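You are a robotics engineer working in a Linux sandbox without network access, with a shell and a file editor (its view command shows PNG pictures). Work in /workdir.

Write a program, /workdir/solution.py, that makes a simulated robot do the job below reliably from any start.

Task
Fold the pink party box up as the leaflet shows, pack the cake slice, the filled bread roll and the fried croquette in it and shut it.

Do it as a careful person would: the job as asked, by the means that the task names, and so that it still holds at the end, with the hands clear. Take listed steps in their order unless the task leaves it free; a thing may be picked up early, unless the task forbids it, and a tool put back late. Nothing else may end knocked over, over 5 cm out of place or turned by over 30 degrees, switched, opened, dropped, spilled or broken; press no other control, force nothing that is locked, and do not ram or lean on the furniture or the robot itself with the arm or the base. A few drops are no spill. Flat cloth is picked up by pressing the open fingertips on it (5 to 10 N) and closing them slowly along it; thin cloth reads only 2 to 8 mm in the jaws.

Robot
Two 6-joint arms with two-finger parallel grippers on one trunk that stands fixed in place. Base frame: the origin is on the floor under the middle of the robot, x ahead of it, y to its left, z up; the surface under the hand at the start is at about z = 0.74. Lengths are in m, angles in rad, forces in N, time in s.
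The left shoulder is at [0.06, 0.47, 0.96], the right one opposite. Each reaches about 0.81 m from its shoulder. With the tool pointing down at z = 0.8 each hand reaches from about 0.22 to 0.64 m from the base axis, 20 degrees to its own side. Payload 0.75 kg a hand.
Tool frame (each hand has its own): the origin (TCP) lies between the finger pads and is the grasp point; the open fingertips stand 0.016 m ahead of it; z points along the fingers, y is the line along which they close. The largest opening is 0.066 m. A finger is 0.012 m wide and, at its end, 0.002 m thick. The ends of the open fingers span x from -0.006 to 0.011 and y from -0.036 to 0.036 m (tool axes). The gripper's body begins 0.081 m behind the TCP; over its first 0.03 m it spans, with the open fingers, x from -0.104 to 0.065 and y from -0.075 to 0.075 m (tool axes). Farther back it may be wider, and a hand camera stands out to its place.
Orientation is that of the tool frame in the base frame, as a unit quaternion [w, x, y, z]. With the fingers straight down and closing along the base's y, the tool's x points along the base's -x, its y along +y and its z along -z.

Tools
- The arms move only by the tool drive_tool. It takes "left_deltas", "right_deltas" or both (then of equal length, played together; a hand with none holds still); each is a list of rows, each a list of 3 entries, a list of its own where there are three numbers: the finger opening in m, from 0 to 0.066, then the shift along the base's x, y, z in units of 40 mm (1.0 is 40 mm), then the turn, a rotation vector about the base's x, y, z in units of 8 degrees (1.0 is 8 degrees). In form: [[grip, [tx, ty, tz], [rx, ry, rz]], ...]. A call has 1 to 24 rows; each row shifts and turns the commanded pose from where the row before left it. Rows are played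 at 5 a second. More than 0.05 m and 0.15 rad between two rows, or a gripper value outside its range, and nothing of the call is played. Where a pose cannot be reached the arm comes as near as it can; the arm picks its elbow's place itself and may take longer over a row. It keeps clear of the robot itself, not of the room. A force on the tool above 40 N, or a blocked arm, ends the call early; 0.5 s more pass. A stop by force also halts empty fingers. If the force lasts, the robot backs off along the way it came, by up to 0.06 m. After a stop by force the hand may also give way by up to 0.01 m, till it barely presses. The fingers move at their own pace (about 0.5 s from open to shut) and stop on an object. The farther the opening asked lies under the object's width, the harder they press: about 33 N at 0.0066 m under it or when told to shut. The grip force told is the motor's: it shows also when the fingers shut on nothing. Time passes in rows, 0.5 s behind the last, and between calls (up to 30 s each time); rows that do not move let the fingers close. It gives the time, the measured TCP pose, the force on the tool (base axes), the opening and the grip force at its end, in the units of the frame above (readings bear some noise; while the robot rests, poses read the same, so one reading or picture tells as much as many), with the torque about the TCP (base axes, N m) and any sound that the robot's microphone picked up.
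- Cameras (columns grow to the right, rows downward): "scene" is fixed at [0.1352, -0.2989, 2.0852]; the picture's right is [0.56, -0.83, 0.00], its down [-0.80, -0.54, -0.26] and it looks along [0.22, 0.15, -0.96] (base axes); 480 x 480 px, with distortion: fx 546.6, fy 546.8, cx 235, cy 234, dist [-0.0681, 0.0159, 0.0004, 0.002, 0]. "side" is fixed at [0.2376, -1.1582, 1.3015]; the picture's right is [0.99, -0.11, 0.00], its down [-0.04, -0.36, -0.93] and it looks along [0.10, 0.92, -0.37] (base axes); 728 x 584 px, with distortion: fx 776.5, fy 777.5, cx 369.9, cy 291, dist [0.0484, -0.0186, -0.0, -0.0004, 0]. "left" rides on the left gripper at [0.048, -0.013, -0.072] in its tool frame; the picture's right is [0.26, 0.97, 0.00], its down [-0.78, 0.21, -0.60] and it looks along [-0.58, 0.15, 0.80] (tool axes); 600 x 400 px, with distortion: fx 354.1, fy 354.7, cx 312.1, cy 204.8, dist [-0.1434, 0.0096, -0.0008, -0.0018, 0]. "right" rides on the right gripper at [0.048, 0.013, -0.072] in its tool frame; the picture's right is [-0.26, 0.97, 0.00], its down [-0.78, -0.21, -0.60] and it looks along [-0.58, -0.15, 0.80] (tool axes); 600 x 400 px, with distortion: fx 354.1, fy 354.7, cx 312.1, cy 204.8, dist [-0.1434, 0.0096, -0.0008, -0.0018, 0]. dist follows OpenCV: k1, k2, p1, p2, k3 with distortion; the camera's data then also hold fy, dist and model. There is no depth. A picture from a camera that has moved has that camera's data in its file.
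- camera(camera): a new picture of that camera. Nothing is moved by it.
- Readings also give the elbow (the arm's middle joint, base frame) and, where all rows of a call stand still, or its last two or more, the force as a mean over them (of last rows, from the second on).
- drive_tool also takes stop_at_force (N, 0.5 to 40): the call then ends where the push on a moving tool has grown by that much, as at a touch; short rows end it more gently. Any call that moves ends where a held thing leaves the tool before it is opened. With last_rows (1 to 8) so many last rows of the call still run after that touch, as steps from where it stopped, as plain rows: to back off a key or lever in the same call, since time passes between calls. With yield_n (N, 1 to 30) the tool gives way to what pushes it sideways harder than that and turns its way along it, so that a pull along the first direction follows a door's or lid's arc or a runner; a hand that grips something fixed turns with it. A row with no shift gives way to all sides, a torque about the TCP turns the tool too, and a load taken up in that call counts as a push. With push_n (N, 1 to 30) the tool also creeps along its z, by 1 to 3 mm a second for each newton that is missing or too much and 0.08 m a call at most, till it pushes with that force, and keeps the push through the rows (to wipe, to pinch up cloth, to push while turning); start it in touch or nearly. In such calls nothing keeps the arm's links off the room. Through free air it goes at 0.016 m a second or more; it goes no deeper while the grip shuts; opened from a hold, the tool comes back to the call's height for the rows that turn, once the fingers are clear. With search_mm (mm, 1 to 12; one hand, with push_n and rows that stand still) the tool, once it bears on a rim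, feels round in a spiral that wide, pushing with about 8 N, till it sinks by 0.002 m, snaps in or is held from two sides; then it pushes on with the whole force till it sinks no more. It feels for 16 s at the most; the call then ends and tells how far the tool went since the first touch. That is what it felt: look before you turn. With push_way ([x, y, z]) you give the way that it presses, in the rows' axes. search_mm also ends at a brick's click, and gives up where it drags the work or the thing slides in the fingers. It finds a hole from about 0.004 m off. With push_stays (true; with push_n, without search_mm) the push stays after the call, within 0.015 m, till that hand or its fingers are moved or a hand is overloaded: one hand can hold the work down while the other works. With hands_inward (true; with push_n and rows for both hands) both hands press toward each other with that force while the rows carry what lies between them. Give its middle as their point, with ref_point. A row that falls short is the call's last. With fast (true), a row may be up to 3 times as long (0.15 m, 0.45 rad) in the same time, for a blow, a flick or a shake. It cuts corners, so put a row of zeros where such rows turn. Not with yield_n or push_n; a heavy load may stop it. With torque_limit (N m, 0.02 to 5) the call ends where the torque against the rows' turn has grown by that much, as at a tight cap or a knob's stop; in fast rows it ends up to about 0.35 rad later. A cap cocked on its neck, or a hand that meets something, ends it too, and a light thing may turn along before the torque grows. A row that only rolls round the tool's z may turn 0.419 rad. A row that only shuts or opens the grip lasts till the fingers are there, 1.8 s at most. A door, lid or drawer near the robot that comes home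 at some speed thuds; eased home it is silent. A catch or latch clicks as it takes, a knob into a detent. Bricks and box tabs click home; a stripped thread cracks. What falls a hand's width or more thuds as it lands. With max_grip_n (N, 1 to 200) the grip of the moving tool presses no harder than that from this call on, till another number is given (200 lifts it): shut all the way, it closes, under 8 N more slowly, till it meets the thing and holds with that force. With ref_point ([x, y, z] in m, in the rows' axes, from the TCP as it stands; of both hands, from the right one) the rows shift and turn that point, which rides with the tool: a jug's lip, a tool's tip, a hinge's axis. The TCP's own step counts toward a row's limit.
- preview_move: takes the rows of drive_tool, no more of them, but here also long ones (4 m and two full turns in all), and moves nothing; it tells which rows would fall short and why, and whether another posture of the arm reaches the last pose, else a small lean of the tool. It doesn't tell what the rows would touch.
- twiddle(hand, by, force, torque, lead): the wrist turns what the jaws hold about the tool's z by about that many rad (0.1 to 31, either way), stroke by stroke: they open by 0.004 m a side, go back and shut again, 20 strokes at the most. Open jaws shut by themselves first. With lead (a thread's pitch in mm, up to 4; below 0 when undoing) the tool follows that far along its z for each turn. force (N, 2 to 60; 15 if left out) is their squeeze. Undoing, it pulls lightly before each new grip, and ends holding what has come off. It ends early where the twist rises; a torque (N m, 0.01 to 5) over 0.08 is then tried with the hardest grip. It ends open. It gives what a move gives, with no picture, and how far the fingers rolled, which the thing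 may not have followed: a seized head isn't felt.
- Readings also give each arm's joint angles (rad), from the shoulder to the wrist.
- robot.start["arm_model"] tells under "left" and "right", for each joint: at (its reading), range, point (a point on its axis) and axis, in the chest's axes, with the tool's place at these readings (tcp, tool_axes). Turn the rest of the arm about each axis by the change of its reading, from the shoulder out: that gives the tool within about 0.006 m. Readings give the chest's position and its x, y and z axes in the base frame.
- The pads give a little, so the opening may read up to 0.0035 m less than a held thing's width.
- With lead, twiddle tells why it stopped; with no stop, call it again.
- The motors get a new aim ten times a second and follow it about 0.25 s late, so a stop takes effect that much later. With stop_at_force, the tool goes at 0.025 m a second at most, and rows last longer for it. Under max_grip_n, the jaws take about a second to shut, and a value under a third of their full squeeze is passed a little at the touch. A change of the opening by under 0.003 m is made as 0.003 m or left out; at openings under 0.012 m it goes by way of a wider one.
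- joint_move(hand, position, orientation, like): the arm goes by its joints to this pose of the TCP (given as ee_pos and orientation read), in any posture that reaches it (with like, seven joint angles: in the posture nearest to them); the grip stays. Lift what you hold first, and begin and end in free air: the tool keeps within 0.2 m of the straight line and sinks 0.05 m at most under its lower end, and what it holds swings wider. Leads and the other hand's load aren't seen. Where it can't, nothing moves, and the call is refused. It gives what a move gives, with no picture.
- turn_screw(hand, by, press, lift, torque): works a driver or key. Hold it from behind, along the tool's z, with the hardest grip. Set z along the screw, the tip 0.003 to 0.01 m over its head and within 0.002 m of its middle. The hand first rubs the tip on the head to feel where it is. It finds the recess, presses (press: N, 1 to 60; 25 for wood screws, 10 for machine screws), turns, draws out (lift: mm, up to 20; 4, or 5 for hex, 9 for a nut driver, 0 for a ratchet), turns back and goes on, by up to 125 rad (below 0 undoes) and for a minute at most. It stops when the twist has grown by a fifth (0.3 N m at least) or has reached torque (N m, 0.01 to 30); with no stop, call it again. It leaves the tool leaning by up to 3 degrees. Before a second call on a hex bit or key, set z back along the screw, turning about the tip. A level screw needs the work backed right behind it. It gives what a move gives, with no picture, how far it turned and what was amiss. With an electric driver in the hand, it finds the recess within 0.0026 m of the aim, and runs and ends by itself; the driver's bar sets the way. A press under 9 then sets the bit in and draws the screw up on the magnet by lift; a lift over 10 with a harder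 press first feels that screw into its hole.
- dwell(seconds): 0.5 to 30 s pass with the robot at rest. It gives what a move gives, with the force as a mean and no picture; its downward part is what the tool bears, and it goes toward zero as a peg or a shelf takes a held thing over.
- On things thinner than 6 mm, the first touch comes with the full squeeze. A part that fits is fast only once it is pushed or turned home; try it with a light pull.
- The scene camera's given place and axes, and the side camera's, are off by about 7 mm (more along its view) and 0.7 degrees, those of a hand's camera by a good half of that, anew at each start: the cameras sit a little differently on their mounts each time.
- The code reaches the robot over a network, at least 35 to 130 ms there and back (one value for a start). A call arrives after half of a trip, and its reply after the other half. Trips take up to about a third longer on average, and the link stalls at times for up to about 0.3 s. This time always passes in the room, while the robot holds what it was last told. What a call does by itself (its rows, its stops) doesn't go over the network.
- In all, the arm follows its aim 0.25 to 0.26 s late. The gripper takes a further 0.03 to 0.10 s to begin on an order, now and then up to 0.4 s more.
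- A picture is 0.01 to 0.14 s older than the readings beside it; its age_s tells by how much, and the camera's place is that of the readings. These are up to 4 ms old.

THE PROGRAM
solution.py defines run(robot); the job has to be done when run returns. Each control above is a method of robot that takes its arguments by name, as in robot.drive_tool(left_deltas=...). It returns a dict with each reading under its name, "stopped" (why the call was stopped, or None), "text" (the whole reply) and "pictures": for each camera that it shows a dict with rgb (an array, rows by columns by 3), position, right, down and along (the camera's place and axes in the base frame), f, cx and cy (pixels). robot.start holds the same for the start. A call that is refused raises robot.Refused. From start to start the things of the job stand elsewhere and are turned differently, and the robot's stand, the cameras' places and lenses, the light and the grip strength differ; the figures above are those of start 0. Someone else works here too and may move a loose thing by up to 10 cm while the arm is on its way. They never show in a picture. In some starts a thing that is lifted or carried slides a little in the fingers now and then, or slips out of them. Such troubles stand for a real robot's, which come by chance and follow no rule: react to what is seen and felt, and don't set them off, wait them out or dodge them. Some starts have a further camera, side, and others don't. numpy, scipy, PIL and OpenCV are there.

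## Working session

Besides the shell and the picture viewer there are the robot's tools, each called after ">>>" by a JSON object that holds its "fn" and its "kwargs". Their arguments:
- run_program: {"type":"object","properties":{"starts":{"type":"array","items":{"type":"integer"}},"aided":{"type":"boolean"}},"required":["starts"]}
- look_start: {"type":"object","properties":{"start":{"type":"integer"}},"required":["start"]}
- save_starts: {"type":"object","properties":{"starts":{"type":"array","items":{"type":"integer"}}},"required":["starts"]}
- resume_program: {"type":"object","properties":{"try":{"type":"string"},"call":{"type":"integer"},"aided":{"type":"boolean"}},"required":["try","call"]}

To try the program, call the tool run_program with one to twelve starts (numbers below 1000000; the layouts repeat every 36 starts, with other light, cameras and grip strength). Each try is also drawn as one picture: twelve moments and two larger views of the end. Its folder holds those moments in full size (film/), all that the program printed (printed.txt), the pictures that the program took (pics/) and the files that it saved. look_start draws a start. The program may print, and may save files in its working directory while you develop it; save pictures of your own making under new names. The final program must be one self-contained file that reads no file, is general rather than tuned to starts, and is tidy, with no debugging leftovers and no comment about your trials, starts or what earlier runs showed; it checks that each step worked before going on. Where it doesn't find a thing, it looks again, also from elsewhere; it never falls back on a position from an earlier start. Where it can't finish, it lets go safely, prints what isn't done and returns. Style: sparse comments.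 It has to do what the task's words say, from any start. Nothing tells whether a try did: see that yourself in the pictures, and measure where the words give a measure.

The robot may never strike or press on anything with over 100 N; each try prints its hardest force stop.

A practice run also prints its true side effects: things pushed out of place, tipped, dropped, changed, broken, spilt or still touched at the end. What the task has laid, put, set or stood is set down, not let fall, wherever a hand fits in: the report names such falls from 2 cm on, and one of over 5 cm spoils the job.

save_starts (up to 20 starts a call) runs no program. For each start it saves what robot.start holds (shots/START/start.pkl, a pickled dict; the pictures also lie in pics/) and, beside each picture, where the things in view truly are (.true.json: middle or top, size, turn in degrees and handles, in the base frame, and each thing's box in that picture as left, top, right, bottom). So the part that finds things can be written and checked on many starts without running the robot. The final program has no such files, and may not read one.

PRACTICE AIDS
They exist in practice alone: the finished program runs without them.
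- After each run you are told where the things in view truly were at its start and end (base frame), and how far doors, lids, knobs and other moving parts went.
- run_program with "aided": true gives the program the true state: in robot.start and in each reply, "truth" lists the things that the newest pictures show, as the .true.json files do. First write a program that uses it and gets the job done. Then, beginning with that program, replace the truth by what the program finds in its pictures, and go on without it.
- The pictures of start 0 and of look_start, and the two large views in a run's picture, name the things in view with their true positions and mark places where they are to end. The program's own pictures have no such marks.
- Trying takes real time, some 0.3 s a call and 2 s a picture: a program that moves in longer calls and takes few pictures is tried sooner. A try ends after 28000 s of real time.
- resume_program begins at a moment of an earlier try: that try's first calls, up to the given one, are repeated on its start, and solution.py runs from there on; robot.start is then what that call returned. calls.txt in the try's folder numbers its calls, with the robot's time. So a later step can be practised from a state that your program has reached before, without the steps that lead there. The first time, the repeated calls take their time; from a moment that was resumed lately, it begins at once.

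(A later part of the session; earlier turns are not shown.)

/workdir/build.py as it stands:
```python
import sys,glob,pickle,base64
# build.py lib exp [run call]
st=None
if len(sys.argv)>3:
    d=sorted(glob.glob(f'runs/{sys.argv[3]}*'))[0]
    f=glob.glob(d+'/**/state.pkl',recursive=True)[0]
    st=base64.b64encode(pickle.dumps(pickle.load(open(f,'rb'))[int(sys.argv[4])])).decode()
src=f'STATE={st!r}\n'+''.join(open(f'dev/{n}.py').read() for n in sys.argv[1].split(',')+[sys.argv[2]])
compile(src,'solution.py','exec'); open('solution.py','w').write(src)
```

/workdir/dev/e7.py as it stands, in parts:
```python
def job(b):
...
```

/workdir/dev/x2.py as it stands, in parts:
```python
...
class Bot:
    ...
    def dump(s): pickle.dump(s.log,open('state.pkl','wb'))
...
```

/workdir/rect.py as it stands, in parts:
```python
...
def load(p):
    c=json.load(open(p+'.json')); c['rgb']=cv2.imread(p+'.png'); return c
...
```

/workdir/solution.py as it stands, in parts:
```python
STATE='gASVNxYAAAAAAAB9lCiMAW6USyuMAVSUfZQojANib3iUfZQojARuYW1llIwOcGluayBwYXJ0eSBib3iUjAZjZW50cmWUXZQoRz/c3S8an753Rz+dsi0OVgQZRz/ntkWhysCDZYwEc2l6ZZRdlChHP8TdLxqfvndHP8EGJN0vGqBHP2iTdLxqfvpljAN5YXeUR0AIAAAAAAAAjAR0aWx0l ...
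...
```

View /workdir/v/a.png

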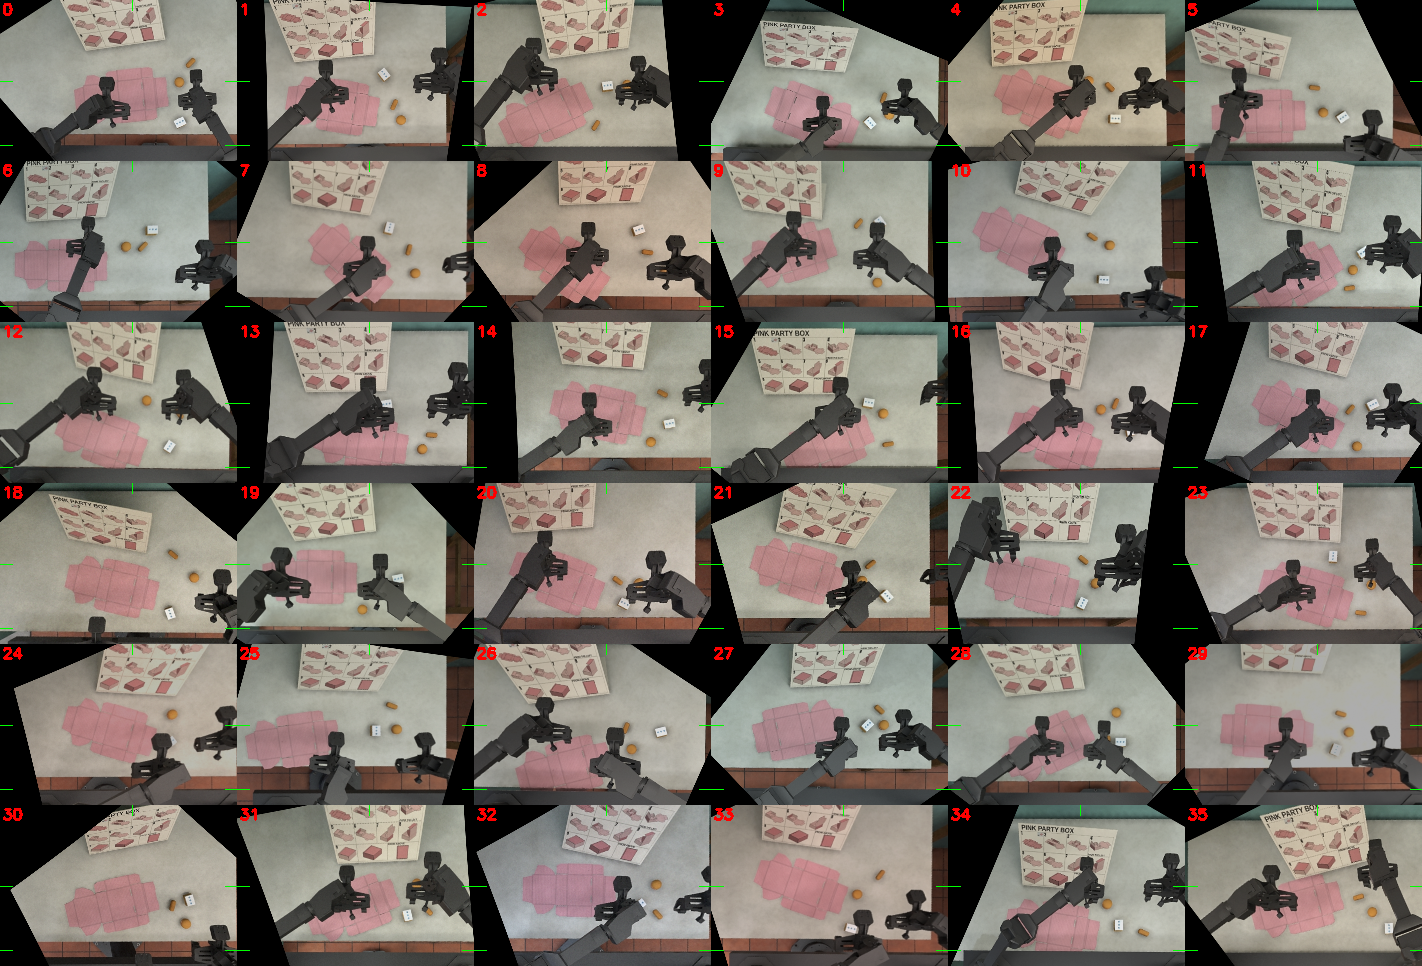

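```bash
cd /workdir && cat > dev/core.py <<'E'
import numpy as np, cv2
from scipy.spatial.transform import Rotation as Rot
D = np.pi / 180
X, Y, Z = np.eye(3)
TABLE = 740.0            # all lengths are in mm
FINGER = 16.0            # fingertips ahead of the TCP
OPEN = 66.0


def unit(v):
    v = np.asarray(v, float)
    return v / np.linalg.norm(v)


def rot(axis, deg):
    k = np.cross(np.eye(3), unit(axis))
    return np.eye(3) + np.sin(deg * D) * k + (1 - np.cos(deg * D)) * k @ k


def rotvec(R):
    return Rot.from_matrix(R).as_rotvec()


def turn(v):
    return Rot.from_rotvec(v).as_matrix()


def frame(z, y):
    z = unit(z)
    y = unit(y - z * (y @ z))
    return np.column_stack([np.cross(y, z), y, z])


def sin(deg):
    return np.sin(deg * D)


def cos(deg):
    return np.cos(deg * D)


def wrap(deg):
    return (deg + 180) % 360 - 180


JOINTS = [0, 1, 3, 4, 5, 6]


class Kinematics:
    """Six joints to the point between the fingertips, and back."""

    def __init__(self, model, chest):
        self.at = np.array(model['at'])[JOINTS]
        self.range = np.array(model['range'])[JOINTS]
        self.points = (np.array(model['point'])[JOINTS] + chest) * 1000
        self.axes = np.array([unit(a) for a in np.array(model['axis'])[JOINTS]])
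        u, _, v = np.linalg.svd(np.array(model['tool_axes']).T)
        self.R = u @ v
        self.tip = (np.array(model['tcp']) + chest) * 1000 + FINGER * self.R[:, 2]
        self.shoulder, elbow, wrist = self.points[[1, 2, 4]]
        self.upper, self.fore = np.linalg.norm(elbow - self.shoulder), np.linalg.norm(wrist - elbow)
        self.hand = self.R.T @ (self.tip - wrist)
        self.angles = self.arm_angles(wrist)

    def forward(self, q):
        R, t, A, P = np.eye(3), np.zeros(3), [], []
        for axis, point, Ri in zip(self.axes, self.points, turn(self.axes * (q - self.at)[:, None])):
            A.append(R @ axis)
            P.append(R @ point + t)
            t, R = t + R @ (point - Ri @ point), R @ Ri
        p = R @ self.tip + t
        return p, R @ self.R, np.vstack([np.cross(A, p - np.array(P)).T, np.transpose(A)])

    def reach(self, p, R):
        return np.linalg.norm(p - R @ self.hand - self.shoulder)

    def arm_angles(self, wrist):
        d = wrist - self.shoulder
        a, b, c = self.upper, self.fore, min(np.linalg.norm(d), self.upper + self.fore - 1)
        rise = np.arctan2(d[2], np.hypot(d[0], d[1])) + np.arccos((a * a + c * c - b * b) / (2 * a * c))
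        return np.array([np.arctan2(d[1], d[0]) * self.axes[0, 2], -rise, -np.arccos((a * a + b * b - c * c) / (2 * a * b))])

    def inverse(self, p, R, near=None):
        q = self.at.copy()
        q[:3] += self.arm_angles(p - R @ self.hand) - self.angles
        q[3:] = 0
        _, R0, J = self.forward(q)
        roll, pitch, last = J[3:, 3:].T
        B = frame(roll, pitch)
        a, b, c = Rot.from_matrix(B.T @ R @ R0.T @ B).as_euler('ZYZ')
        options = [np.array([a, b, c]), np.array([a + np.pi, -b, c + np.pi])]
        goal = np.zeros(3) if near is None else near[3:]
        options = [goal + (o * [1, 1, np.sign(roll @ last)] - goal + np.pi) % (2 * np.pi) - np.pi for o in options]
        q[3:] = options[0] if near is None else min(options, key=lambda o: np.abs(o - goal).sum())
        for _ in range(2):
            p1, R1, J = self.forward(q)
            J[:3] /= 1000
            step = J.T @ np.linalg.solve(J @ J.T + 1e-5 * np.eye(6), np.r_[(p - p1) / 1000, rotvec(R @ R1.T)])
            q += np.clip(step, -0.02, 0.02)
        return q


class Arm:
    """Turns wanted fingertip poses and forces into rows, allowing for the joints' sag and friction."""
    FRICTION = np.array([5.3, 11.3, 8.3, 3.5, 2.6, 5.5]) * 1e-3
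    SAG = np.array([0, 63, 0, 0, 40, 0]) * 1e-6
    STIFFNESS = np.array([110, 130, 170, 50, 60, 25]) * 1e3

    def __init__(self, start, name):
        self.name = name
        self.kin = Kinematics(start['arm_model'][name], np.array(start['chest position']))
        self.side = np.sign(self.kin.shoulder[1])
        self.bias, self.slack = np.zeros(6), np.zeros(6)
        self.read(start)
        self.grip = min(OPEN, self.width)
        self.resync()

    def read(self, reply):
        w, x, y, z = reply[self.name + '_orientation']
        self.R = Rot.from_quat([x, y, z, w]).as_matrix()
        self.tip = np.array(reply[self.name + '_ee_pos']) * 1000 + FINGER * self.R[:, 2]
        self.q = self.kin.inverse(self.tip, self.R, np.array(reply[self.name + '_joint angles'])[JOINTS])
        self.force = np.array(reply[self.name + '_wrist_force'])
        self.width = reply[self.name + '_grip_width'] * 1000

    def resync(self):
        self.aim_q, self.push = self.q.copy(), np.zeros(3)
        self.command = self.kin.forward(self.q + self.SAG * self.kin.forward(self.q)[2][2] - self.bias)[:2]

    def aim(self):
        return self.kin.forward(self.aim_q)[:2]

    def row(self, p, R, grip, push):
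        q = self.kin.inverse(p, R, self.aim_q)
        J = self.kin.forward(q)[2]
        self.slack = np.clip(self.slack + (q - self.aim_q) / 0.002, -1, 1)
        self.aim_q, self.grip, self.push = q, grip, push
        p1, R1, _ = self.kin.forward(q + self.SAG * J[2] - self.bias + self.FRICTION * self.slack + push @ J[:3] / self.STIFFNESS)
        p0, R0 = self.command
        shift, spin = p1 - FINGER * R1[:, 2] - (p0 - FINGER * R0[:, 2]), rotvec(R1 @ R0.T)
        k = max(1, np.linalg.norm(shift) / 49.5, np.linalg.norm(spin) / 0.149)
        R1 = turn(spin / k) @ R0
        self.command = p0 + shift / k + FINGER * (R1 - R0)[:, 2], R1
        return [float(np.clip(grip, 0, OPEN)) / 1000, list(shift / k / 40), list(spin / k / (8 * D))]


def at(p=None, R=None, grip=None, push=(0, 0, 0), step=None):
    """A waypoint; what is None stays as it was. step is the longest shift of a row on the way there."""
    return p, R, grip, np.array(push, float), step


class Motion:
    def __init__(self, robot, start):
        self.robot = robot
        self.left, self.right = Arm(start, 'left'), Arm(start, 'right')

    def go(self, ways, step=30, hold=0, free=False, **options):
        """Play waypoints, {arm: [...]}, in step. After a free move the rest error trims later moves."""
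        count = max(map(len, ways.values()))
        now = {a: (*a.aim(), a.grip, a.push) for a in ways}
        rows = {a: [] for a in ways}
        for i in range(count):
            goal, n = {}, 1
            for a, way in ways.items():
                p, R, grip, push = now[a]
                if i < len(way):
                    new = [old if v is None else v for v, old in zip(way[i], (*now[a], step))]
                    n = max(n, np.linalg.norm(new[0] - p) / new[4], np.linalg.norm(rotvec(new[1] @ R.T)) / (7.5 * D),
                            np.linalg.norm(new[3] - push) / 5)
                goal[a] = tuple(new[:4]) if i < len(way) else now[a]
            n = int(np.ceil(n - 1e-3))
            for a in ways:
                (p, R, grip, push), (p1, R1, grip1, push1) = now[a], goal[a]
                spin = rotvec(R1 @ R.T)
                rows[a] += [a.row(p + (p1 - p) * t, turn(spin * t) @ R, grip + (grip1 - grip) * t, push + (push1 - push) * t)
                            for t in np.arange(1, n + 1) / n]
            now = goal
        for a in ways:
            rows[a] += [[rows[a][-1][0], [0, 0, 0], [0, 0, 0]]] * hold
        for part in np.array_split(np.arange(len(rows[a])), -(-len(rows[a]) // 24)):
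            reply = self.drive(**{a.name + '_deltas': rows[a][part[0]:part[-1] + 1] for a in ways}, **options)
            if reply['stopped']:
                break
        for a in (self.left, self.right):
            a.read(reply)
        for a in ways:
            a.error = a.tip - now[a][0]
            if reply['stopped']:
                a.resync()
            elif free:
                a.bias += 0.8 * (a.q - a.aim_q)
                a.aim_q = a.q.copy()
        return reply['stopped']

    def drive(self, **arguments):
        return self.robot.drive_tool(**arguments)

    def travel(self, goals, height):
        """Free move, {arm: (p, R, grip)}: up to that height, across by the joints and down to p."""
        ways = {}
        for a, (p, R, grip) in goals.items():
            p0, R0 = a.aim()
            top0, top1 = (np.r_[v[:2], max(v[2], TABLE + height)] for v in (p0, p))
            q0, q1 = a.kin.inverse(top0, R0, a.aim_q), a.kin.inverse(top1, R)
            ways[a] = top0, top1, q0, q1
        n = 1 + int(max(np.abs(q1 - q0).max() for _, _, q0, q1 in ways.values()) / 0.5)
        for a, (top0, top1, q0, q1) in ways.items():
            p, R, grip = goals[a]
            across = [at(top0 + (top1 - top0) * t, a.kin.forward(q0 + (q1 - q0) * t)[1], grip) for t in np.arange(1, n + 1) / n]
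            ways[a] = [at(top0)] + across + [at(p, R, grip, step=25)]
        return self.go(ways, step=40, free=True)
E
cat > dev/dbg.py <<'E'
import pickle, base64, copy
np.set_printoptions(precision=1,suppress=True,linewidth=160)
class Dev(Motion):
    def __init__(s,robot):
        st=pickle.loads(base64.b64decode(STATE)) if STATE else None
        start=dict(robot.start)
        if st: start.update(st['fixed'])
        s.fixed={k:start[k] for k in('arm_model','chest position')}
        super().__init__(robot,start); s.T={}; s.n=0; s.log={}; s.mem={}; s.verbose=True; s.last=start
        if st:
            s.n=st['n']; s.T=st['T']; s.mem=st['mem']
            for a in(s.left,s.right): a.__dict__.update(st[a.name])
        s.note(robot.start)
    def note(s,r):
        s.cur={t['name'].replace('pink party box ','').replace('pink party ',''):t for t in r.get('truth',[])}
        s.T.update(s.cur)
    def keep(s):
        s.log[s.n]=copy.deepcopy(dict(n=s.n,T=s.T,mem=s.mem,fixed=s.fixed,**{a.name:{k:v for k,v in a.__dict__.items() if k!='kin'} for a in(s.left,s.right)}))
    def pic(s,c):
        r=s.robot.camera(camera=c); s.n+=1; s.note(r); s.keep(); return r['pictures'][c]
    def drive(s,**kw):
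        r=s.robot.drive_tool(**kw); s.n+=1; s.note(r); s.last=r
        extra=[l for l in r['text'].split('\n') if l and not l.startswith(('time','left_','right_','chest','left joints','right joints'))]
        if extra: print(f'#{s.n} !!',*extra)
        return r
    def ang(s):
        ab=lambda n:''.join(w[0] for w in n.split()) if n!='lid' else 'lid'
        if 'box' not in s.T: return ''
        b=s.T['box']
        return ' '.join(f"{ab(n)}={t['now']:.0f}" for n,t in sorted(s.cur.items()) if 'now' in t and abs(t['now'])>0.6)+f" box={b['centre'][0]*1000:.0f},{b['centre'][1]*1000:.0f},{b['yaw']:.0f}"+(f" t{b['tilt']}" if b['tilt'] else '')
    def go(s,ways,tag=None,**kw):
        r=super().go(ways,**kw); s.keep()
        if tag is not None:
            print(f"#{s.n} {tag}",*[f"{a.name[0]}: e={np.round(a.error).astype(int)} F={np.round(a.force).astype(int)} g={a.width:.0f}" for a in ways],'|',s.ang())
        return r
    def say(s,tag): print(f"#{s.n} {tag} |",s.ang())
    def box(s):
        t=s.T['box']; return Pose(t['centre'][0]*1000,t['centre'][1]*1000,t['yaw'])
class Pose:
    def __init__(s,x,y,yaw):
        s.c=np.array([x,y,TABLE]); s.yaw=yaw; s.R=rot(Z,yaw); s.x,s.y=s.R[:,0],s.R[:,1]
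    def __call__(s,x,y,z=0): return s.c+s.R@np.array([x,y,z],float)
def run(robot):
    m=Dev(robot)
    try: job(m)
    finally: pickle.dump(m.log,open('state.pkl','wb'))
E
python3 - <<'E'
import pickle,time
exec(open('dev/core.py').read())
st=pickle.load(open('shots/0/start.pkl','rb'))
print([k for k in st])
for h in('left','right'):
    a=Arm(st,h); k=a.kin
    print(a.q, st[h+'_joint angles'], k.hand)
    rng=np.random.default_rng(0); worst=0; t=time.time()
    for i in range(200):
        q=np.array([rng.uniform(0,1.3),rng.uniform(-0.3,0.9),rng.uniform(0.4,2),rng.uniform(-1,1),rng.uniform(0.3,2),rng.uniform(-3,3)])
        p,R,_=k.forward(q); worst=max(worst,np.abs(k.inverse(p,R)-q).max())
    print(worst,(time.time()-t)/200)
E
```

```text
['stopped', 'text', 'time', 'left_ee_pos', 'left_orientation', 'left_wrist_force', 'left_moment', 'left_grip_width', 'left_grip_force', 'left_joint angles', 'left_elbow', 'right_ee_pos', 'right_orientation', 'right_wrist_force', 'right_moment', 'right_grip_width', 'right_grip_force', 'right_joint angles', 'right_elbow', 'chest position', 'chest axes', 'pictures', 'arm_model']
[ 1.11232936e+00  7.65157815e-01  3.70433538e-01 -1.33982536e-04
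  2.03050350e+00  1.10557833e+00] [1.112, 0.766, 0.0, 0.367, 0.0, 2.032, 1.107] [1.03716501e-01 9.25692504e-03 2.15758377e+02]
3.563562958053268e-07 0.0006210601329803467
[ 4.92947477e-01 -7.84940572e-02  1.91447832e+00 -1.54199587e-05
  1.32689149e+00  4.86090911e-01] [0.494, -0.079, 0.0, 1.915, 0.0, 1.326, 0.489] [8.78185116e-03 1.51165743e-02 2.15738954e+02]
3.5575912638030616e-07 0.0006379616260528564
```

```bash
cd /workdir && cat > dev/ops.py <<'E'
def lean(toward, deg):
    return rot(np.cross(Z, toward), deg)


def down(bulk):
    """Fingers down, with the hand's bulky side (tool -x) facing that way."""
    return frame(-Z, np.cross(Z, bulk))


def home(arm, p):
    return unit((arm.kin.shoulder - p) * [1, 1, 0])


def within_reach(arm, points, R, toward, least, most=40):
    for deg in np.arange(least, most + 1, 2):
        if all(arm.kin.reach(p, lean(toward, deg) @ R) < 572 for p in points):
            break
    return lean(toward, deg) @ R


def pad(R, side, grip=OPEN):
    """From the tip of the finger on that side to the point between the tips."""
    return -np.sign(side @ R[:, 1]) * R[:, 1] * grip / 2


def press(m, ways, force):
    m.go({a: [at(p + Z * 2, step=5), at(push=-Z * force)] for a, p in ways.items()})


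def drag(m, box, goal):
    spots = {m.left: (0, 100, 3), m.right: (0, -100, 3)}
    steps = np.linspace(0, 1, 5)
    path = [Pose(*(box.c + (goal.c - box.c) * t)[:2], box.yaw + wrap(goal.yaw - box.yaw) * t) for t in steps]
    pts = {a: [b(*s) for b in path] for a, s in spots.items()}
    R = {a: within_reach(a, pts[a], down(X), home(a, pts[a][2]), 16) for a in spots}
    m.travel({a: (pts[a][0] + Z * 15, R[a], 0) for a in spots}, 70)
    press(m, {a: pts[a][0] for a in spots}, 7)
    m.go({a: [at(p + Z * 2, push=-Z * 7 + unit(p - q + 1e-6) * 3, step=10) for q, p in zip(pts[a], pts[a][1:])] + [at(push=-Z * 7)] for a in spots}, tag='drag')
    m.go({a: [at(), at(pts[a][-1] + Z * 20, step=10)] for a in spots}, free=True, tag='up')


def fold_flat(m, arm, hinge, out, length, R, top, force=17):
    """Lift a panel off the table by the friction on its edge, get beneath it and fold it over."""
    off = pad(R, out)

    def spot(deg, r, t=0):
        return hinge + (out * cos(deg) + Z * sin(deg)) * r + (out * sin(deg) - Z * cos(deg)) * t + off
    edge = hinge + out * length - Z * 1.5 + off
    m.go({arm: [at(edge + out * 9, step=5), at(push=-Z * 3), at(edge, push=-Z * 3, step=4), at(push=-Z * 2 - out * force)]}, tag='edge')
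    way = [at(spot(a, length, 1.5), push=-out * force * min(1, (55 - a) / 30)) for a in (6, 14, 22, 30, 36)]
    m.go({arm: way}, tag='lift')
    m.go({arm: [at(spot(20, length + 4, 1.5)), at(edge + out * 8 + Z * 3, step=8)]}, tag='drop')
    back = -R[:, 2]
    way = [at(edge - out * 2 + Z * 2, push=-out * 4, step=4)]
    way += [at(spot(a, length, 1.5) - back * 11, push=-out * 7) for a in range(18, 72, 9)]
    way += [at(spot(a, length - 11, 1.5), push=(-out * sin(a) + Z * cos(a)) * 4) for a in np.linspace(80, top, 7)]
    m.go({arm: way}, hold=2, tag='top')
    m.go({arm: [at(spot(a, length - 11, 1.5)) for a in np.linspace(top, 85, 5)[1:]] + [at(spot(65, length - 5, 3)), at(spot(65, length + 25, 3))]}, tag='back')


def fold_side(m, s):
    box = m.box(); out = box.x * s
    spot = box(-s * 45, 0, 3)
    RH = within_reach(m.right, [spot], down(X), home(m.right, spot), 26)
    R = lean(box.y, 16) @ lean(out, 12) @ down(-box.y)
    m.travel({m.right: (spot + Z * 15, RH, 0), m.left: (box(s * 149, 0, 15) + pad(R, out), R, OPEN)}, 85)
    press(m, {m.right: spot}, 18)
    fold_flat(m, m.left, box(s * 81.5, 0, 1.5), out, 58.2, R, 135)
E
cat > dev/e8.py <<'E'
def job(m):
    m.pic('side')
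    drag(m, m.box(), Pose(375,100,8))
    m.pic('side')
    fold_side(m,1); m.pic('side')
    fold_side(m,-1); m.pic('side')
E
python3 build.py core,dbg,ops e8
```

```text
(no output)
```

>>> {"fn": "run_program", "kwargs": {"starts": [0], "aided": true}}

```text
start 0: the program ran to its end; ended at 59 s after 25 calls; force stops 1, the hardest at 44 N; side effects: none; picture: runs/018_start0/film.png
truly, at the start (base frame, m): pink party box middle [0.442, 0.023, 0.741], turned 6.0 degrees; cake slice middle [0.299, -0.232, 0.754], turned -64.0 degrees; pink party box inside top [0.442, 0.025, 0.743], turned 6.0 degrees; filled bread roll middle [0.508, -0.228, 0.754], turned -114.0 degrees; fried croquette middle [0.609, -0.286, 0.75], turned 136.0 degrees; pink party box left side middle [0.332, 0.012, 0.741], turned to -0.0 degrees (shut 90.0, open 0.0); pink party box inner wall middle [0.459, -0.136, 0.741], turned to -0.0 degrees (shut 90.0, open 0.0); pink party box left front ear middle [0.342, -0.08, 0.741], turned to -0.0 degrees (shut 90.0, open 0.0); pink party box left back ear middle [0.322, 0.104, 0.741], turned to 0.0 degrees (shut 90.0, open 0.0); pink party box wall top middle [0.455, -0.104, 0.741], turned to -0.0 degrees (shut 90.0, open 0.0); pink party box front wall middle [0.452, -0.072, 0.741], turned to -0.0 degrees (shut 90.0, open 0.0); pink party box back wall middle [0.432, 0.119, 0.741], turned to -0.0 degrees (shut 90.0, open 0.0); pink party box left lid wing middle [0.324, 0.201, 0.741], turned to 0.0 degrees (shut 90.0, open 0.0); pink party box lid middle [0.422, 0.209, 0.741], turned to -0.0 degrees (shut 90.0, open 0.0); pink party box right side middle [0.552, 0.035, 0.741], turned to -0.0 degrees (shut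 90.0, open 0.0); pink party box right front ear middle [0.562, -0.057, 0.741], turned to -0.0 degrees (shut 90.0, open 0.0)
truly, at the end (base frame, m): pink party box middle [0.343, 0.079, 0.742], turned 2.0 degrees; cake slice middle [0.299, -0.232, 0.754], turned -64.0 degrees; pink party box inside top [0.343, 0.081, 0.743], turned 2.0 degrees; filled bread roll middle [0.508, -0.228, 0.754], turned -114.0 degrees; fried croquette middle [0.609, -0.286, 0.75], turned 136.0 degrees; pink party box front wall middle [0.346, -0.017, 0.741], turned to 0.0 degrees (shut 90.0, open 0.0); pink party box wall top middle [0.347, -0.049, 0.742], turned to 0.2 degrees (shut 90.0, open 0.0); pink party box right side middle [0.454, 0.082, 0.742], turned to 0.0 degrees (shut 90.0, open 0.0); pink party box right front ear middle [0.456, -0.01, 0.742], turned to 0.0 degrees (shut 90.0, open 0.0); pink party box inner wall middle [0.348, -0.081, 0.742], turned to -0.0 degrees (shut 90.0, open 0.0); pink party box left side middle [0.233, 0.076, 0.742], turned to 0.0 degrees (shut 90.0, open 0.0); pink party box left front ear middle [0.235, -0.017, 0.742], turned to 0.0 degrees (shut 90.0, open 0.0); pink party box left back ear middle [0.23, 0.169, 0.742], turned to 0.0 degrees (shut 90.0, open 0.0); pink party box back wall middle [0.341, 0.175, 0.742], turned to -0.0 degrees (shut 90.0, open 0.0); pink party box right back ear middle [0.451, 0.175, 0.742], turned to 0.0 degrees (shut 90.0, open 0.0); pink party box left lid wing middle [0.24, 0.266, 0.742], turned to 0.1 degrees (shut 90.0, open 0.0)
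truly, parts that move: pink party box left side turns from 90 (shut) to 0 (open) degrees: -0 at the start, -0 to -0 on the way, 0 at the end; pink party box inner wall turns from 90 (shut) to 0 (open) degrees: -0 at the start, -0 to -0 on the way, -0 at the end; pink party box left front ear turns from 90 (shut) to 0 (open) degrees: -0 at the start, -0 to -0 on the way, 0 at the end; pink party box left back ear turns from 90 (shut) to 0 (open) degrees: 0 at the start, 0 to 0 on the way, 0 at the end; pink party box wall top turns from 90 (shut) to 0 (open) degrees: -0 at the start, -0 to 0.2 on the way, 0.2 at the end; pink party box front wall turns from 90 (shut) to 0 (open) degrees: -0 at the start, -0 to -0 on the way, 0 at the end; pink party box back wall turns from 90 (shut) to 0 (open) degrees: -0 at the start, -0 to -0 on the way, -0 at the end; pink party box left lid wing turns from 90 (shut) to 0 (open) degrees: 0 at the start, 0 to 0.1 on the way, 0.1 at the end
#4 drag l: e=[-1 -4 -2] F=[ 3 -5  6] g=0 r: e=[ 18 -13   0] F=[ -2 -12  17] g=0 |  box=396,82,9
#5 up l: e=[ 0 -3 -2] F=[ 5 -4 -4] g=0 r: e=[0 5 1] F=[ 4  5 -4] g=0 |  box=395,84,9
#9 !! stops so far: 1, the hardest at 44 N stopped in row 12 (right hand): the force on the tool passed its limit at 44 N (the readings are from after the stop); the commanded pose is now the measured one
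#9 edge l: e=[-2  2  1] F=[-6  3  1] g=66 |  box=395,84,9
#10 !! stops so far: 1, the hardest at 44 N
#10 lift l: e=[-36 -16 -14] F=[10 -7 -4] g=66 |  box=343,79,2
#11 !! stops so far: 1, the hardest at 44 N
#11 drop l: e=[ 1  1 -1] F=[-12   7   3] g=66 |  box=343,79,2
#12 !! stops so far: 1, the hardest at 44 N
#12 top l: e=[-11   2 -15] F=[ 9 -7 -3] g=66 |  box=343,79,2
#13 !! stops so far: 1, the hardest at 44 N
#13 back l: e=[1 0 3] F=[-7  4  0] g=66 |  box=343,79,2
#15 !! left hand out of reach, approached as far as the arm can: row 7 (row 7: the arm would meet the other arm; short by 0.009 m and 0.017 rad) stops so far: 1, the hardest at 44 N
#16 !! right hand out of reach, approached as far as the arm can: row 1 (row 1: the arm would meet the other arm; short by 0.022 m and 0.035 rad) stops so far: 1, the hardest at 44 N
#17 !! stops so far: 1, the hardest at 44 N
#18 !! stops so far: 1, the hardest at 44 N
#19 !! stops so far: 1, the hardest at 44 N
#20 !! stops so far: 1, the hardest at 44 N
#20 edge l: e=[38 57 59] F=[-5  3  0] g=66 |  box=343,79,2
#21 !! stops so far: 1, the hardest at 44 N
#21 lift l: e=[37 52 46] F=[ 1  0 -4] g=66 |  box=343,79,2
#22 !! stops so far: 1, the hardest at 44 N
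#22 drop l: e=[20 80 50] F=[ 3 -3  0] g=66 |  box=343,79,2
#23 !! stops so far: 1, the hardest at 44 N
#23 top l: e=[17 27 32] F=[-5  4  1] g=66 |  box=343,79,2
#24 !! stops so far: 1, the hardest at 44 N
#24 back l: e=[29 54 26] F=[ 4 -4 -2] g=66 |  box=343,79,2
```

View /workdir/runs/018_start0/film.png

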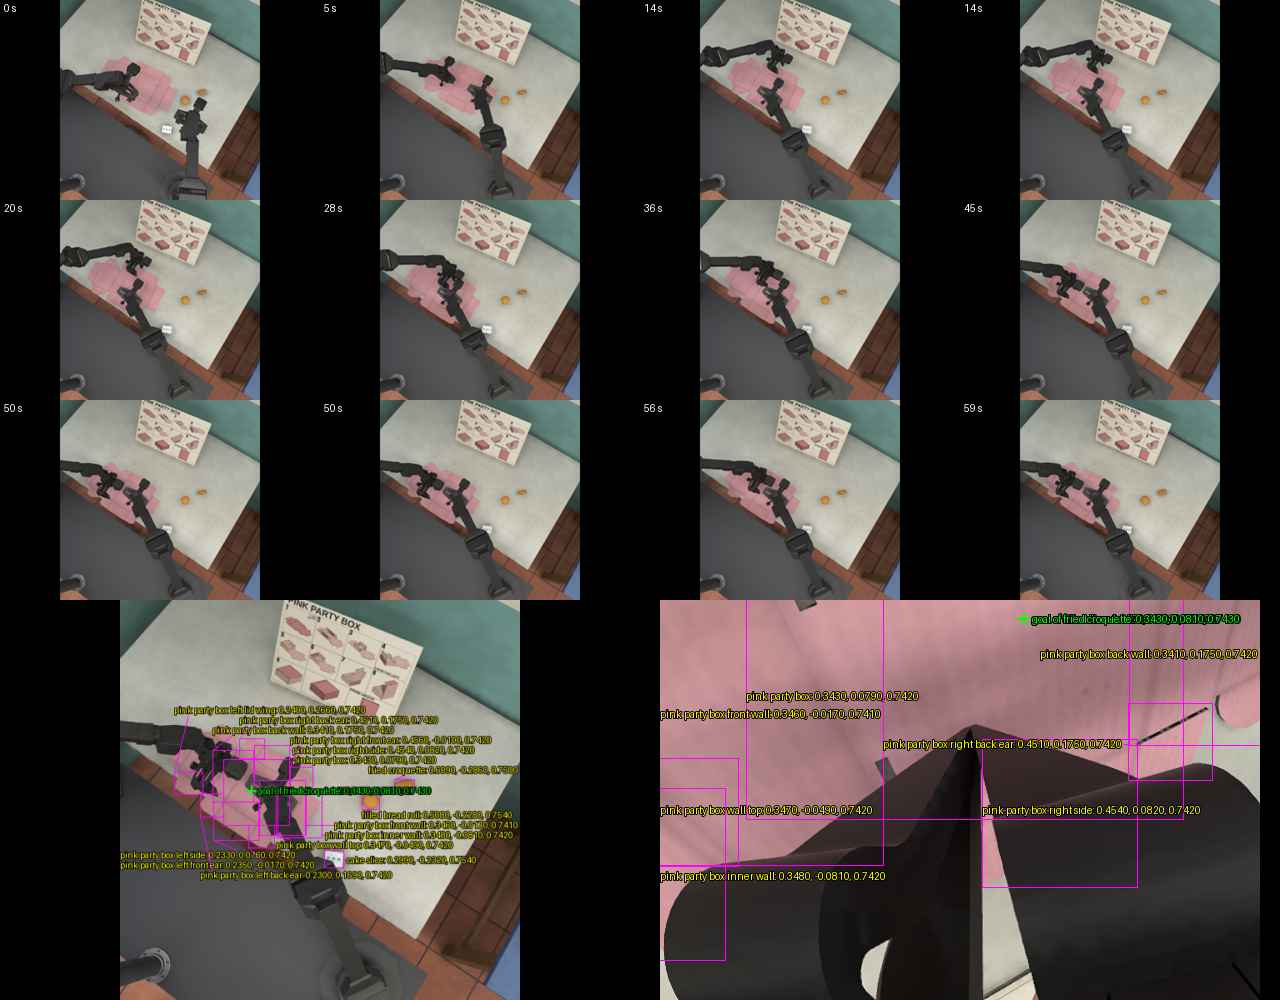

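```bash
cd /workdir && python3 - <<'E'
import pickle,glob
exec(open('dev/core.py').read())
np.set_printoptions(precision=2,suppress=True,linewidth=160)
L=pickle.load(open('runs/018_start0/state.pkl','rb'))
st=pickle.load(open('shots/0/start.pkl','rb'))
from scipy.optimize import least_squares
rows=[]
for n,s in L.items():
    if n>14 or n==9: continue
    for h in('left','right'):
        a=Arm(st,h); d=s[h]
        qc=a.kin.inverse(*d['command'],d['q']); J=a.kin.forward(d['q'])[2].copy(); J[:3]/=1000
        rows.append((n,h,qc-d['q'],J,d['force']))
        print(n,h[0],(qc-d['q'])*1000,d['force'],d['push'])
def res(p):
    o=[]
    for n,h,dq,J,F in rows:
        tau=p[:6]*dq
        w=-np.linalg.solve(J.T,tau)
        o+=list(w[:3]+p[6]*Z-F)
    return o
r=least_squares(res,[110,130,170,50,60,25,0],loss='soft_l1'); print(r.x,np.std(r.fun))
E
```

```text
1 l [ -0.   -32.6   -0.     0.     0.21  -0.  ] [ 0.5 -0.6  0. ] [0. 0. 0.]
1 r [  0.   -20.22  -0.    -0.     0.18   0.  ] [ 0.3 -0.2  0.7] [0. 0. 0.]
2 l [  0.16 -23.25   8.24   1.02  -3.27  -7.32] [-0.4  0.4  2.5] [0. 0. 0.]
2 r [  4.94 -13.37   3.05   0.52  -8.7   -1.96] [-1.2 -1.3  1.7] [0. 0. 0.]
3 l [ 3.45  0.11 16.19  3.85  3.79 -6.15] [-2.9  3.5 17.5] [ 0.  0. -7.]
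3 r [-0.23  9.86 10.55 -1.75 -4.76  0.9 ] [-4.1 -4.3 16.8] [ 0.  0. -7.]
4 l [-10.11 -26.31  27.44  11.77   0.97 -15.99] [ 3.4 -5.   6.5] [ 0.  0. -7.]
4 r [ 41.29   6.52  16.87   3.05 -15.09  13.36] [ -2.2 -11.6  16.7] [ 0.  0. -7.]
5 l [ -9.01 -46.59  10.47   9.23   7.47  -6.57] [ 4.9 -3.9 -3.9] [0. 0. 0.]
5 r [ -2.02 -46.84   2.75   7.28  -1.87  -6.48] [ 3.7  5.2 -3.8] [0. 0. 0.]
6 l [ -9.01 -46.59  10.47   9.23   7.47  -6.57] [ 4.9 -3.9 -3.9] [0. 0. 0.]
6 r [ -2.02 -46.84   2.75   7.28  -1.87  -6.48] [ 3.7  5.2 -3.8] [0. 0. 0.]
7 l [ -7.34 -24.96  12.58   9.72   3.23 -10.5 ] [-1.  -0.5  1.9] [0. 0. 0.]
7 r [  6.42 -10.49   3.59  -2.36  -6.54   5.14] [1.1 1.2 2.1] [0. 0. 0.]
8 l [ -6.99 -27.53  15.29   8.33   0.53 -10.19] [-0.7  0.1  2.1] [0. 0. 0.]
8 r [ 8.58 68.69 32.46 -5.15 20.02  2.84] [-2.1 -5.2 33.7] [  0.   0. -18.]
10 l [ -4.41 -49.5   -7.89  -0.55  18.72   5.6 ] [ 9.9 -7.3 -3.9] [-10.63  -1.68   0.  ]
10 r [  6.45  70.47  34.86 -10.39  23.17   4.56] [-0.9  0.7  0.2] [  0.   0. -18.]
11 l [ -5.48 -29.33  -2.02   3.03   6.42  -5.06] [-11.9   6.7   2.6] [0. 0. 0.]
11 r [  6.81  71.39  32.55 -10.74  24.56   5.19] [1.3 0.7 1.1] [  0.   0. -18.]
12 l [  6.92 -52.78   3.81   0.81  11.85  -1.8 ] [ 8.7 -6.7 -3.2] [-2.79 -0.44 -2.83]
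12 r [  7.34  71.75  30.61 -11.24  26.13   6.1 ] [-1.   0.5  0.1] [  0.   0. -18.]
13 l [ -6.15 -31.72 -11.31   3.03  13.43   2.07] [-7.3  4.1  0.5] [0. 0. 0.]
13 r [  7.91  70.66  33.41 -13.22  21.77   8.09] [-0.1  0.4 -0.2] [  0.   0. -18.]
14 l [ -6.15 -31.72 -11.31   3.03  13.43   2.07] [-7.3  4.1  0.5] [0. 0. 0.]
14 r [  7.91  70.66  33.41 -13.22  21.77   8.09] [-0.1  0.4 -0.2] [  0.   0. -18.]
[ -0.31   2.89  10.81  -9.87  22.73 -19.15   1.26] 6.22373730881122
```

```bash
cd /workdir && python3 - <<'E'
s=open('dev/dbg.py').read()
s=s.replace("        r=super().go(ways,**kw); s.keep()\n","        r=super().go(ways,**kw)\n        for a in(s.left,s.right): a.moment=np.array(s.last[a.name+'_moment'])\n        s.keep()\n        if r and s.strict: print('stopped in',tag); s.pic('side'); raise SystemExit\n")
s=s.replace("s.verbose=True;","s.strict=True;")
s=s.replace("    try: job(m)\n","    try: job(m)\n    except SystemExit: pass\n")
open('dev/dbg.py','w').write(s)
E
cat > dev/e9.py <<'E'
def job(m):
    pts={m.left:np.array([330,400,TABLE]),m.right:np.array([400,-100,TABLE])}
    R={m.left:lean(Y,25)@down(-Y),m.right:lean(unit([-1,-1,0]),25)@down(X)}
    m.travel({a:(pts[a]+Z*20,R[a],0) for a in pts},80)
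    m.go({a:[at(pts[a],step=5),at(push=-Z*5)] for a in pts},hold=2)
    for f in([0,0,-12],[6,0,-12],[-6,0,-12],[0,6,-12],[0,-6,-12],[0,0,-16],[0,0,-8]):
        m.go({a:[at(push=f)] for a in pts},hold=3,tag=str(f))
    m.go({a:[at(pts[a]+Z*40)] for a in pts},hold=2)
    for d in(X,-X,Y,-Y):
        m.go({a:[at(pts[a]+Z*40+d*30,lean(d,10)@rot(Z,10*d.sum())@R[a])] for a in pts},hold=2)
E
python3 build.py core,dbg,ops e9
```

```text
(no output)
```

>>> {"fn": "run_program", "kwargs": {"starts": [0]}}

```text
start 0: the program ran to its end; ended at 8 s after 4 calls; force stops 1, the hardest at 43 N; side effects: cajita front is still touched; picture: runs/019_start0/film.png
truly, at the start (base frame, m): pink party box middle [0.442, 0.023, 0.741], turned 6.0 degrees; cake slice middle [0.299, -0.232, 0.754], turned -64.0 degrees; pink party box inside top [0.442, 0.025, 0.743], turned 6.0 degrees; filled bread roll middle [0.508, -0.228, 0.754], turned -114.0 degrees; fried croquette middle [0.609, -0.286, 0.75], turned 136.0 degrees; pink party box left side middle [0.332, 0.012, 0.741], turned to -0.0 degrees (shut 90.0, open 0.0); pink party box inner wall middle [0.459, -0.136, 0.741], turned to -0.0 degrees (shut 90.0, open 0.0); pink party box left front ear middle [0.342, -0.08, 0.741], turned to -0.0 degrees (shut 90.0, open 0.0); pink party box left back ear middle [0.322, 0.104, 0.741], turned to 0.0 degrees (shut 90.0, open 0.0); pink party box wall top middle [0.455, -0.104, 0.741], turned to -0.0 degrees (shut 90.0, open 0.0); pink party box front wall middle [0.452, -0.072, 0.741], turned to -0.0 degrees (shut 90.0, open 0.0); pink party box back wall middle [0.432, 0.119, 0.741], turned to -0.0 degrees (shut 90.0, open 0.0); pink party box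 left lid wing middle [0.324, 0.201, 0.741], turned to 0.0 degrees (shut 90.0, open 0.0); pink party box lid middle [0.422, 0.209, 0.741], turned to -0.0 degrees (shut 90.0, open 0.0); pink party box right side middle [0.552, 0.035, 0.741], turned to -0.0 degrees (shut 90.0, open 0.0); pink party box right front ear middle [0.562, -0.057, 0.741], turned to -0.0 degrees (shut 90.0, open 0.0)
truly, at the end (base frame, m): pink party box middle [0.443, 0.026, 0.742], turned 6.0 degrees; cake slice middle [0.299, -0.232, 0.754], turned -64.0 degrees; pink party box inside top [0.443, 0.027, 0.743], turned 6.0 degrees; filled bread roll middle [0.508, -0.228, 0.754], turned -114.0 degrees; fried croquette middle [0.609, -0.286, 0.75], turned 136.0 degrees; pink party box left front ear middle [0.343, -0.078, 0.742], turned to 0.0 degrees (shut 90.0, open 0.0); pink party box wall top middle [0.457, -0.102, 0.742], turned to 0.5 degrees (shut 90.0, open 0.0); pink party box front wall middle [0.454, -0.07, 0.741], turned to -0.0 degrees (shut 90.0, open 0.0); pink party box inner wall middle [0.461, -0.134, 0.742], turned to -0.0 degrees (shut 90.0, open 0.0); pink party box left side middle [0.333, 0.014, 0.742], turned to 0.0 degrees (shut 90.0, open 0.0); pink party box lid flap middle [0.414, 0.296, 0.742], turned to -0.0 degrees (shut 90.0, open 0.0); pink party box right front ear middle [0.563, -0.054, 0.742], turned to 0.0 degrees (shut 90.0, open 0.0); pink party box left lid wing middle [0.325, 0.203, 0.742], turned to 0.0 degrees (shut 90.0, open 0.0); pink party box right side middle [0.553, 0.038, 0.742], turned to 0.0 degrees (shut 90.0, open 0.0); pink party box left back ear middle [0.323, 0.106, 0.742], turned to 0.0 degrees (shut 90.0, open 0.0); pink party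 box lid middle [0.423, 0.211, 0.742], turned to 0.0 degrees (shut 90.0, open 0.0)
truly, parts that move: pink party box left side turns from 90 (shut) to 0 (open) degrees: -0 at the start, -0 to -0 on the way, 0 at the end; pink party box inner wall turns from 90 (shut) to 0 (open) degrees: -0 at the start, -0 to -0 on the way, -0 at the end; pink party box left front ear turns from 90 (shut) to 0 (open) degrees: -0 at the start, -0 to -0 on the way, 0 at the end; pink party box left back ear turns from 90 (shut) to 0 (open) degrees: 0 at the start, 0 to 0 on the way, 0 at the end; pink party box wall top turns from 90 (shut) to 0 (open) degrees: -0 at the start, -0 to 0.5 on the way, 0.5 at the end; pink party box front wall turns from 90 (shut) to 0 (open) degrees: -0 at the start, -0 to -0 on the way, -0 at the end; pink party box back wall turns from 90 (shut) to 0 (open) degrees: -0 at the start, -0 to -0 on the way, -0 at the end; pink party box left lid wing turns from 90 (shut) to 0 (open) degrees: 0 at the start, 0 to 0 on the way, 0 at the end
#3 !! stops so far: 1, the hardest at 43 N stopped in row 3 (left hand): the force on the tool passed its limit at 43 N (the readings are from after the stop); the commanded pose is now the measured one
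stopped in [0, 0, -12]
```

```bash
cd /workdir && cat > dev/e9.py <<'E'
def job(m):
    pts={m.left:np.array([330,400,TABLE]),m.right:np.array([400,-20,TABLE+3])}
    R={m.left:lean(Y,25)@down(-Y),m.right:lean(unit([-1,-1,0]),25)@down(X)}
    m.travel({a:(pts[a]+Z*20,R[a],0) for a in pts},80)
    for z in(8,6,4,2,0,-2):
        m.go({a:[at(pts[a]+Z*z)] for a in pts},hold=2,tag=str(z))
    m.go({a:[at(a.tip)] for a in pts},hold=2,tag='ref')
    for f in([0,0,-4],[0,0,-8],[6,0,-8],[-6,0,-8],[0,6,-8],[0,-6,-8],[0,0,-10],[0,0,-4]):
        m.go({a:[at(push=f)] for a in pts},hold=3,tag=str(f))
    m.go({a:[at(pts[a]+Z*40)] for a in pts},hold=2)
    for d in(X,-X,Y,-Y):
        m.go({a:[at(pts[a]+Z*40+d*30,lean(d,10)@rot(Z,10*d.sum())@R[a])] for a in pts},hold=2)
E
python3 build.py core,dbg,ops e9
cat > ident.py <<'E'
import pickle,glob
exec(open('dev/core.py').read())
np.set_printoptions(precision=2,suppress=True,linewidth=160)
L=pickle.load(open(sorted(glob.glob('runs/*'))[-1]+'/state.pkl','rb'))
st=pickle.load(open('shots/0/start.pkl','rb'))
A=[];T=[];S=[]
for n,s in L.items():
    for h in('left','right'):
        a=Arm(st,h); d=s[h]
        if 'moment' not in d: continue
        qc=a.kin.inverse(*d['command'],d['q']); p,R,J=a.kin.forward(d['q']); J[:3]/=1000
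        M=d['moment']+np.cross(-FINGER*R[:,2]/1000,d['force'])
        A.append(qc-d['q']); T.append(-J.T@np.r_[d['force'],M]); S.append(J[2])
A,T,S=map(np.array,(A,T,S))
for j in range(6):
    X_=np.c_[T[:,j],S[:,j]]; c,*_=np.linalg.lstsq(X_,A[:,j],rcond=None)
    print(j,'kp',1/c[0],'sag',c[1],'res mrad',np.std(X_@c-A[:,j])*1000,'free torque',T[-8:,j])
E
```

```text
(no output)
```

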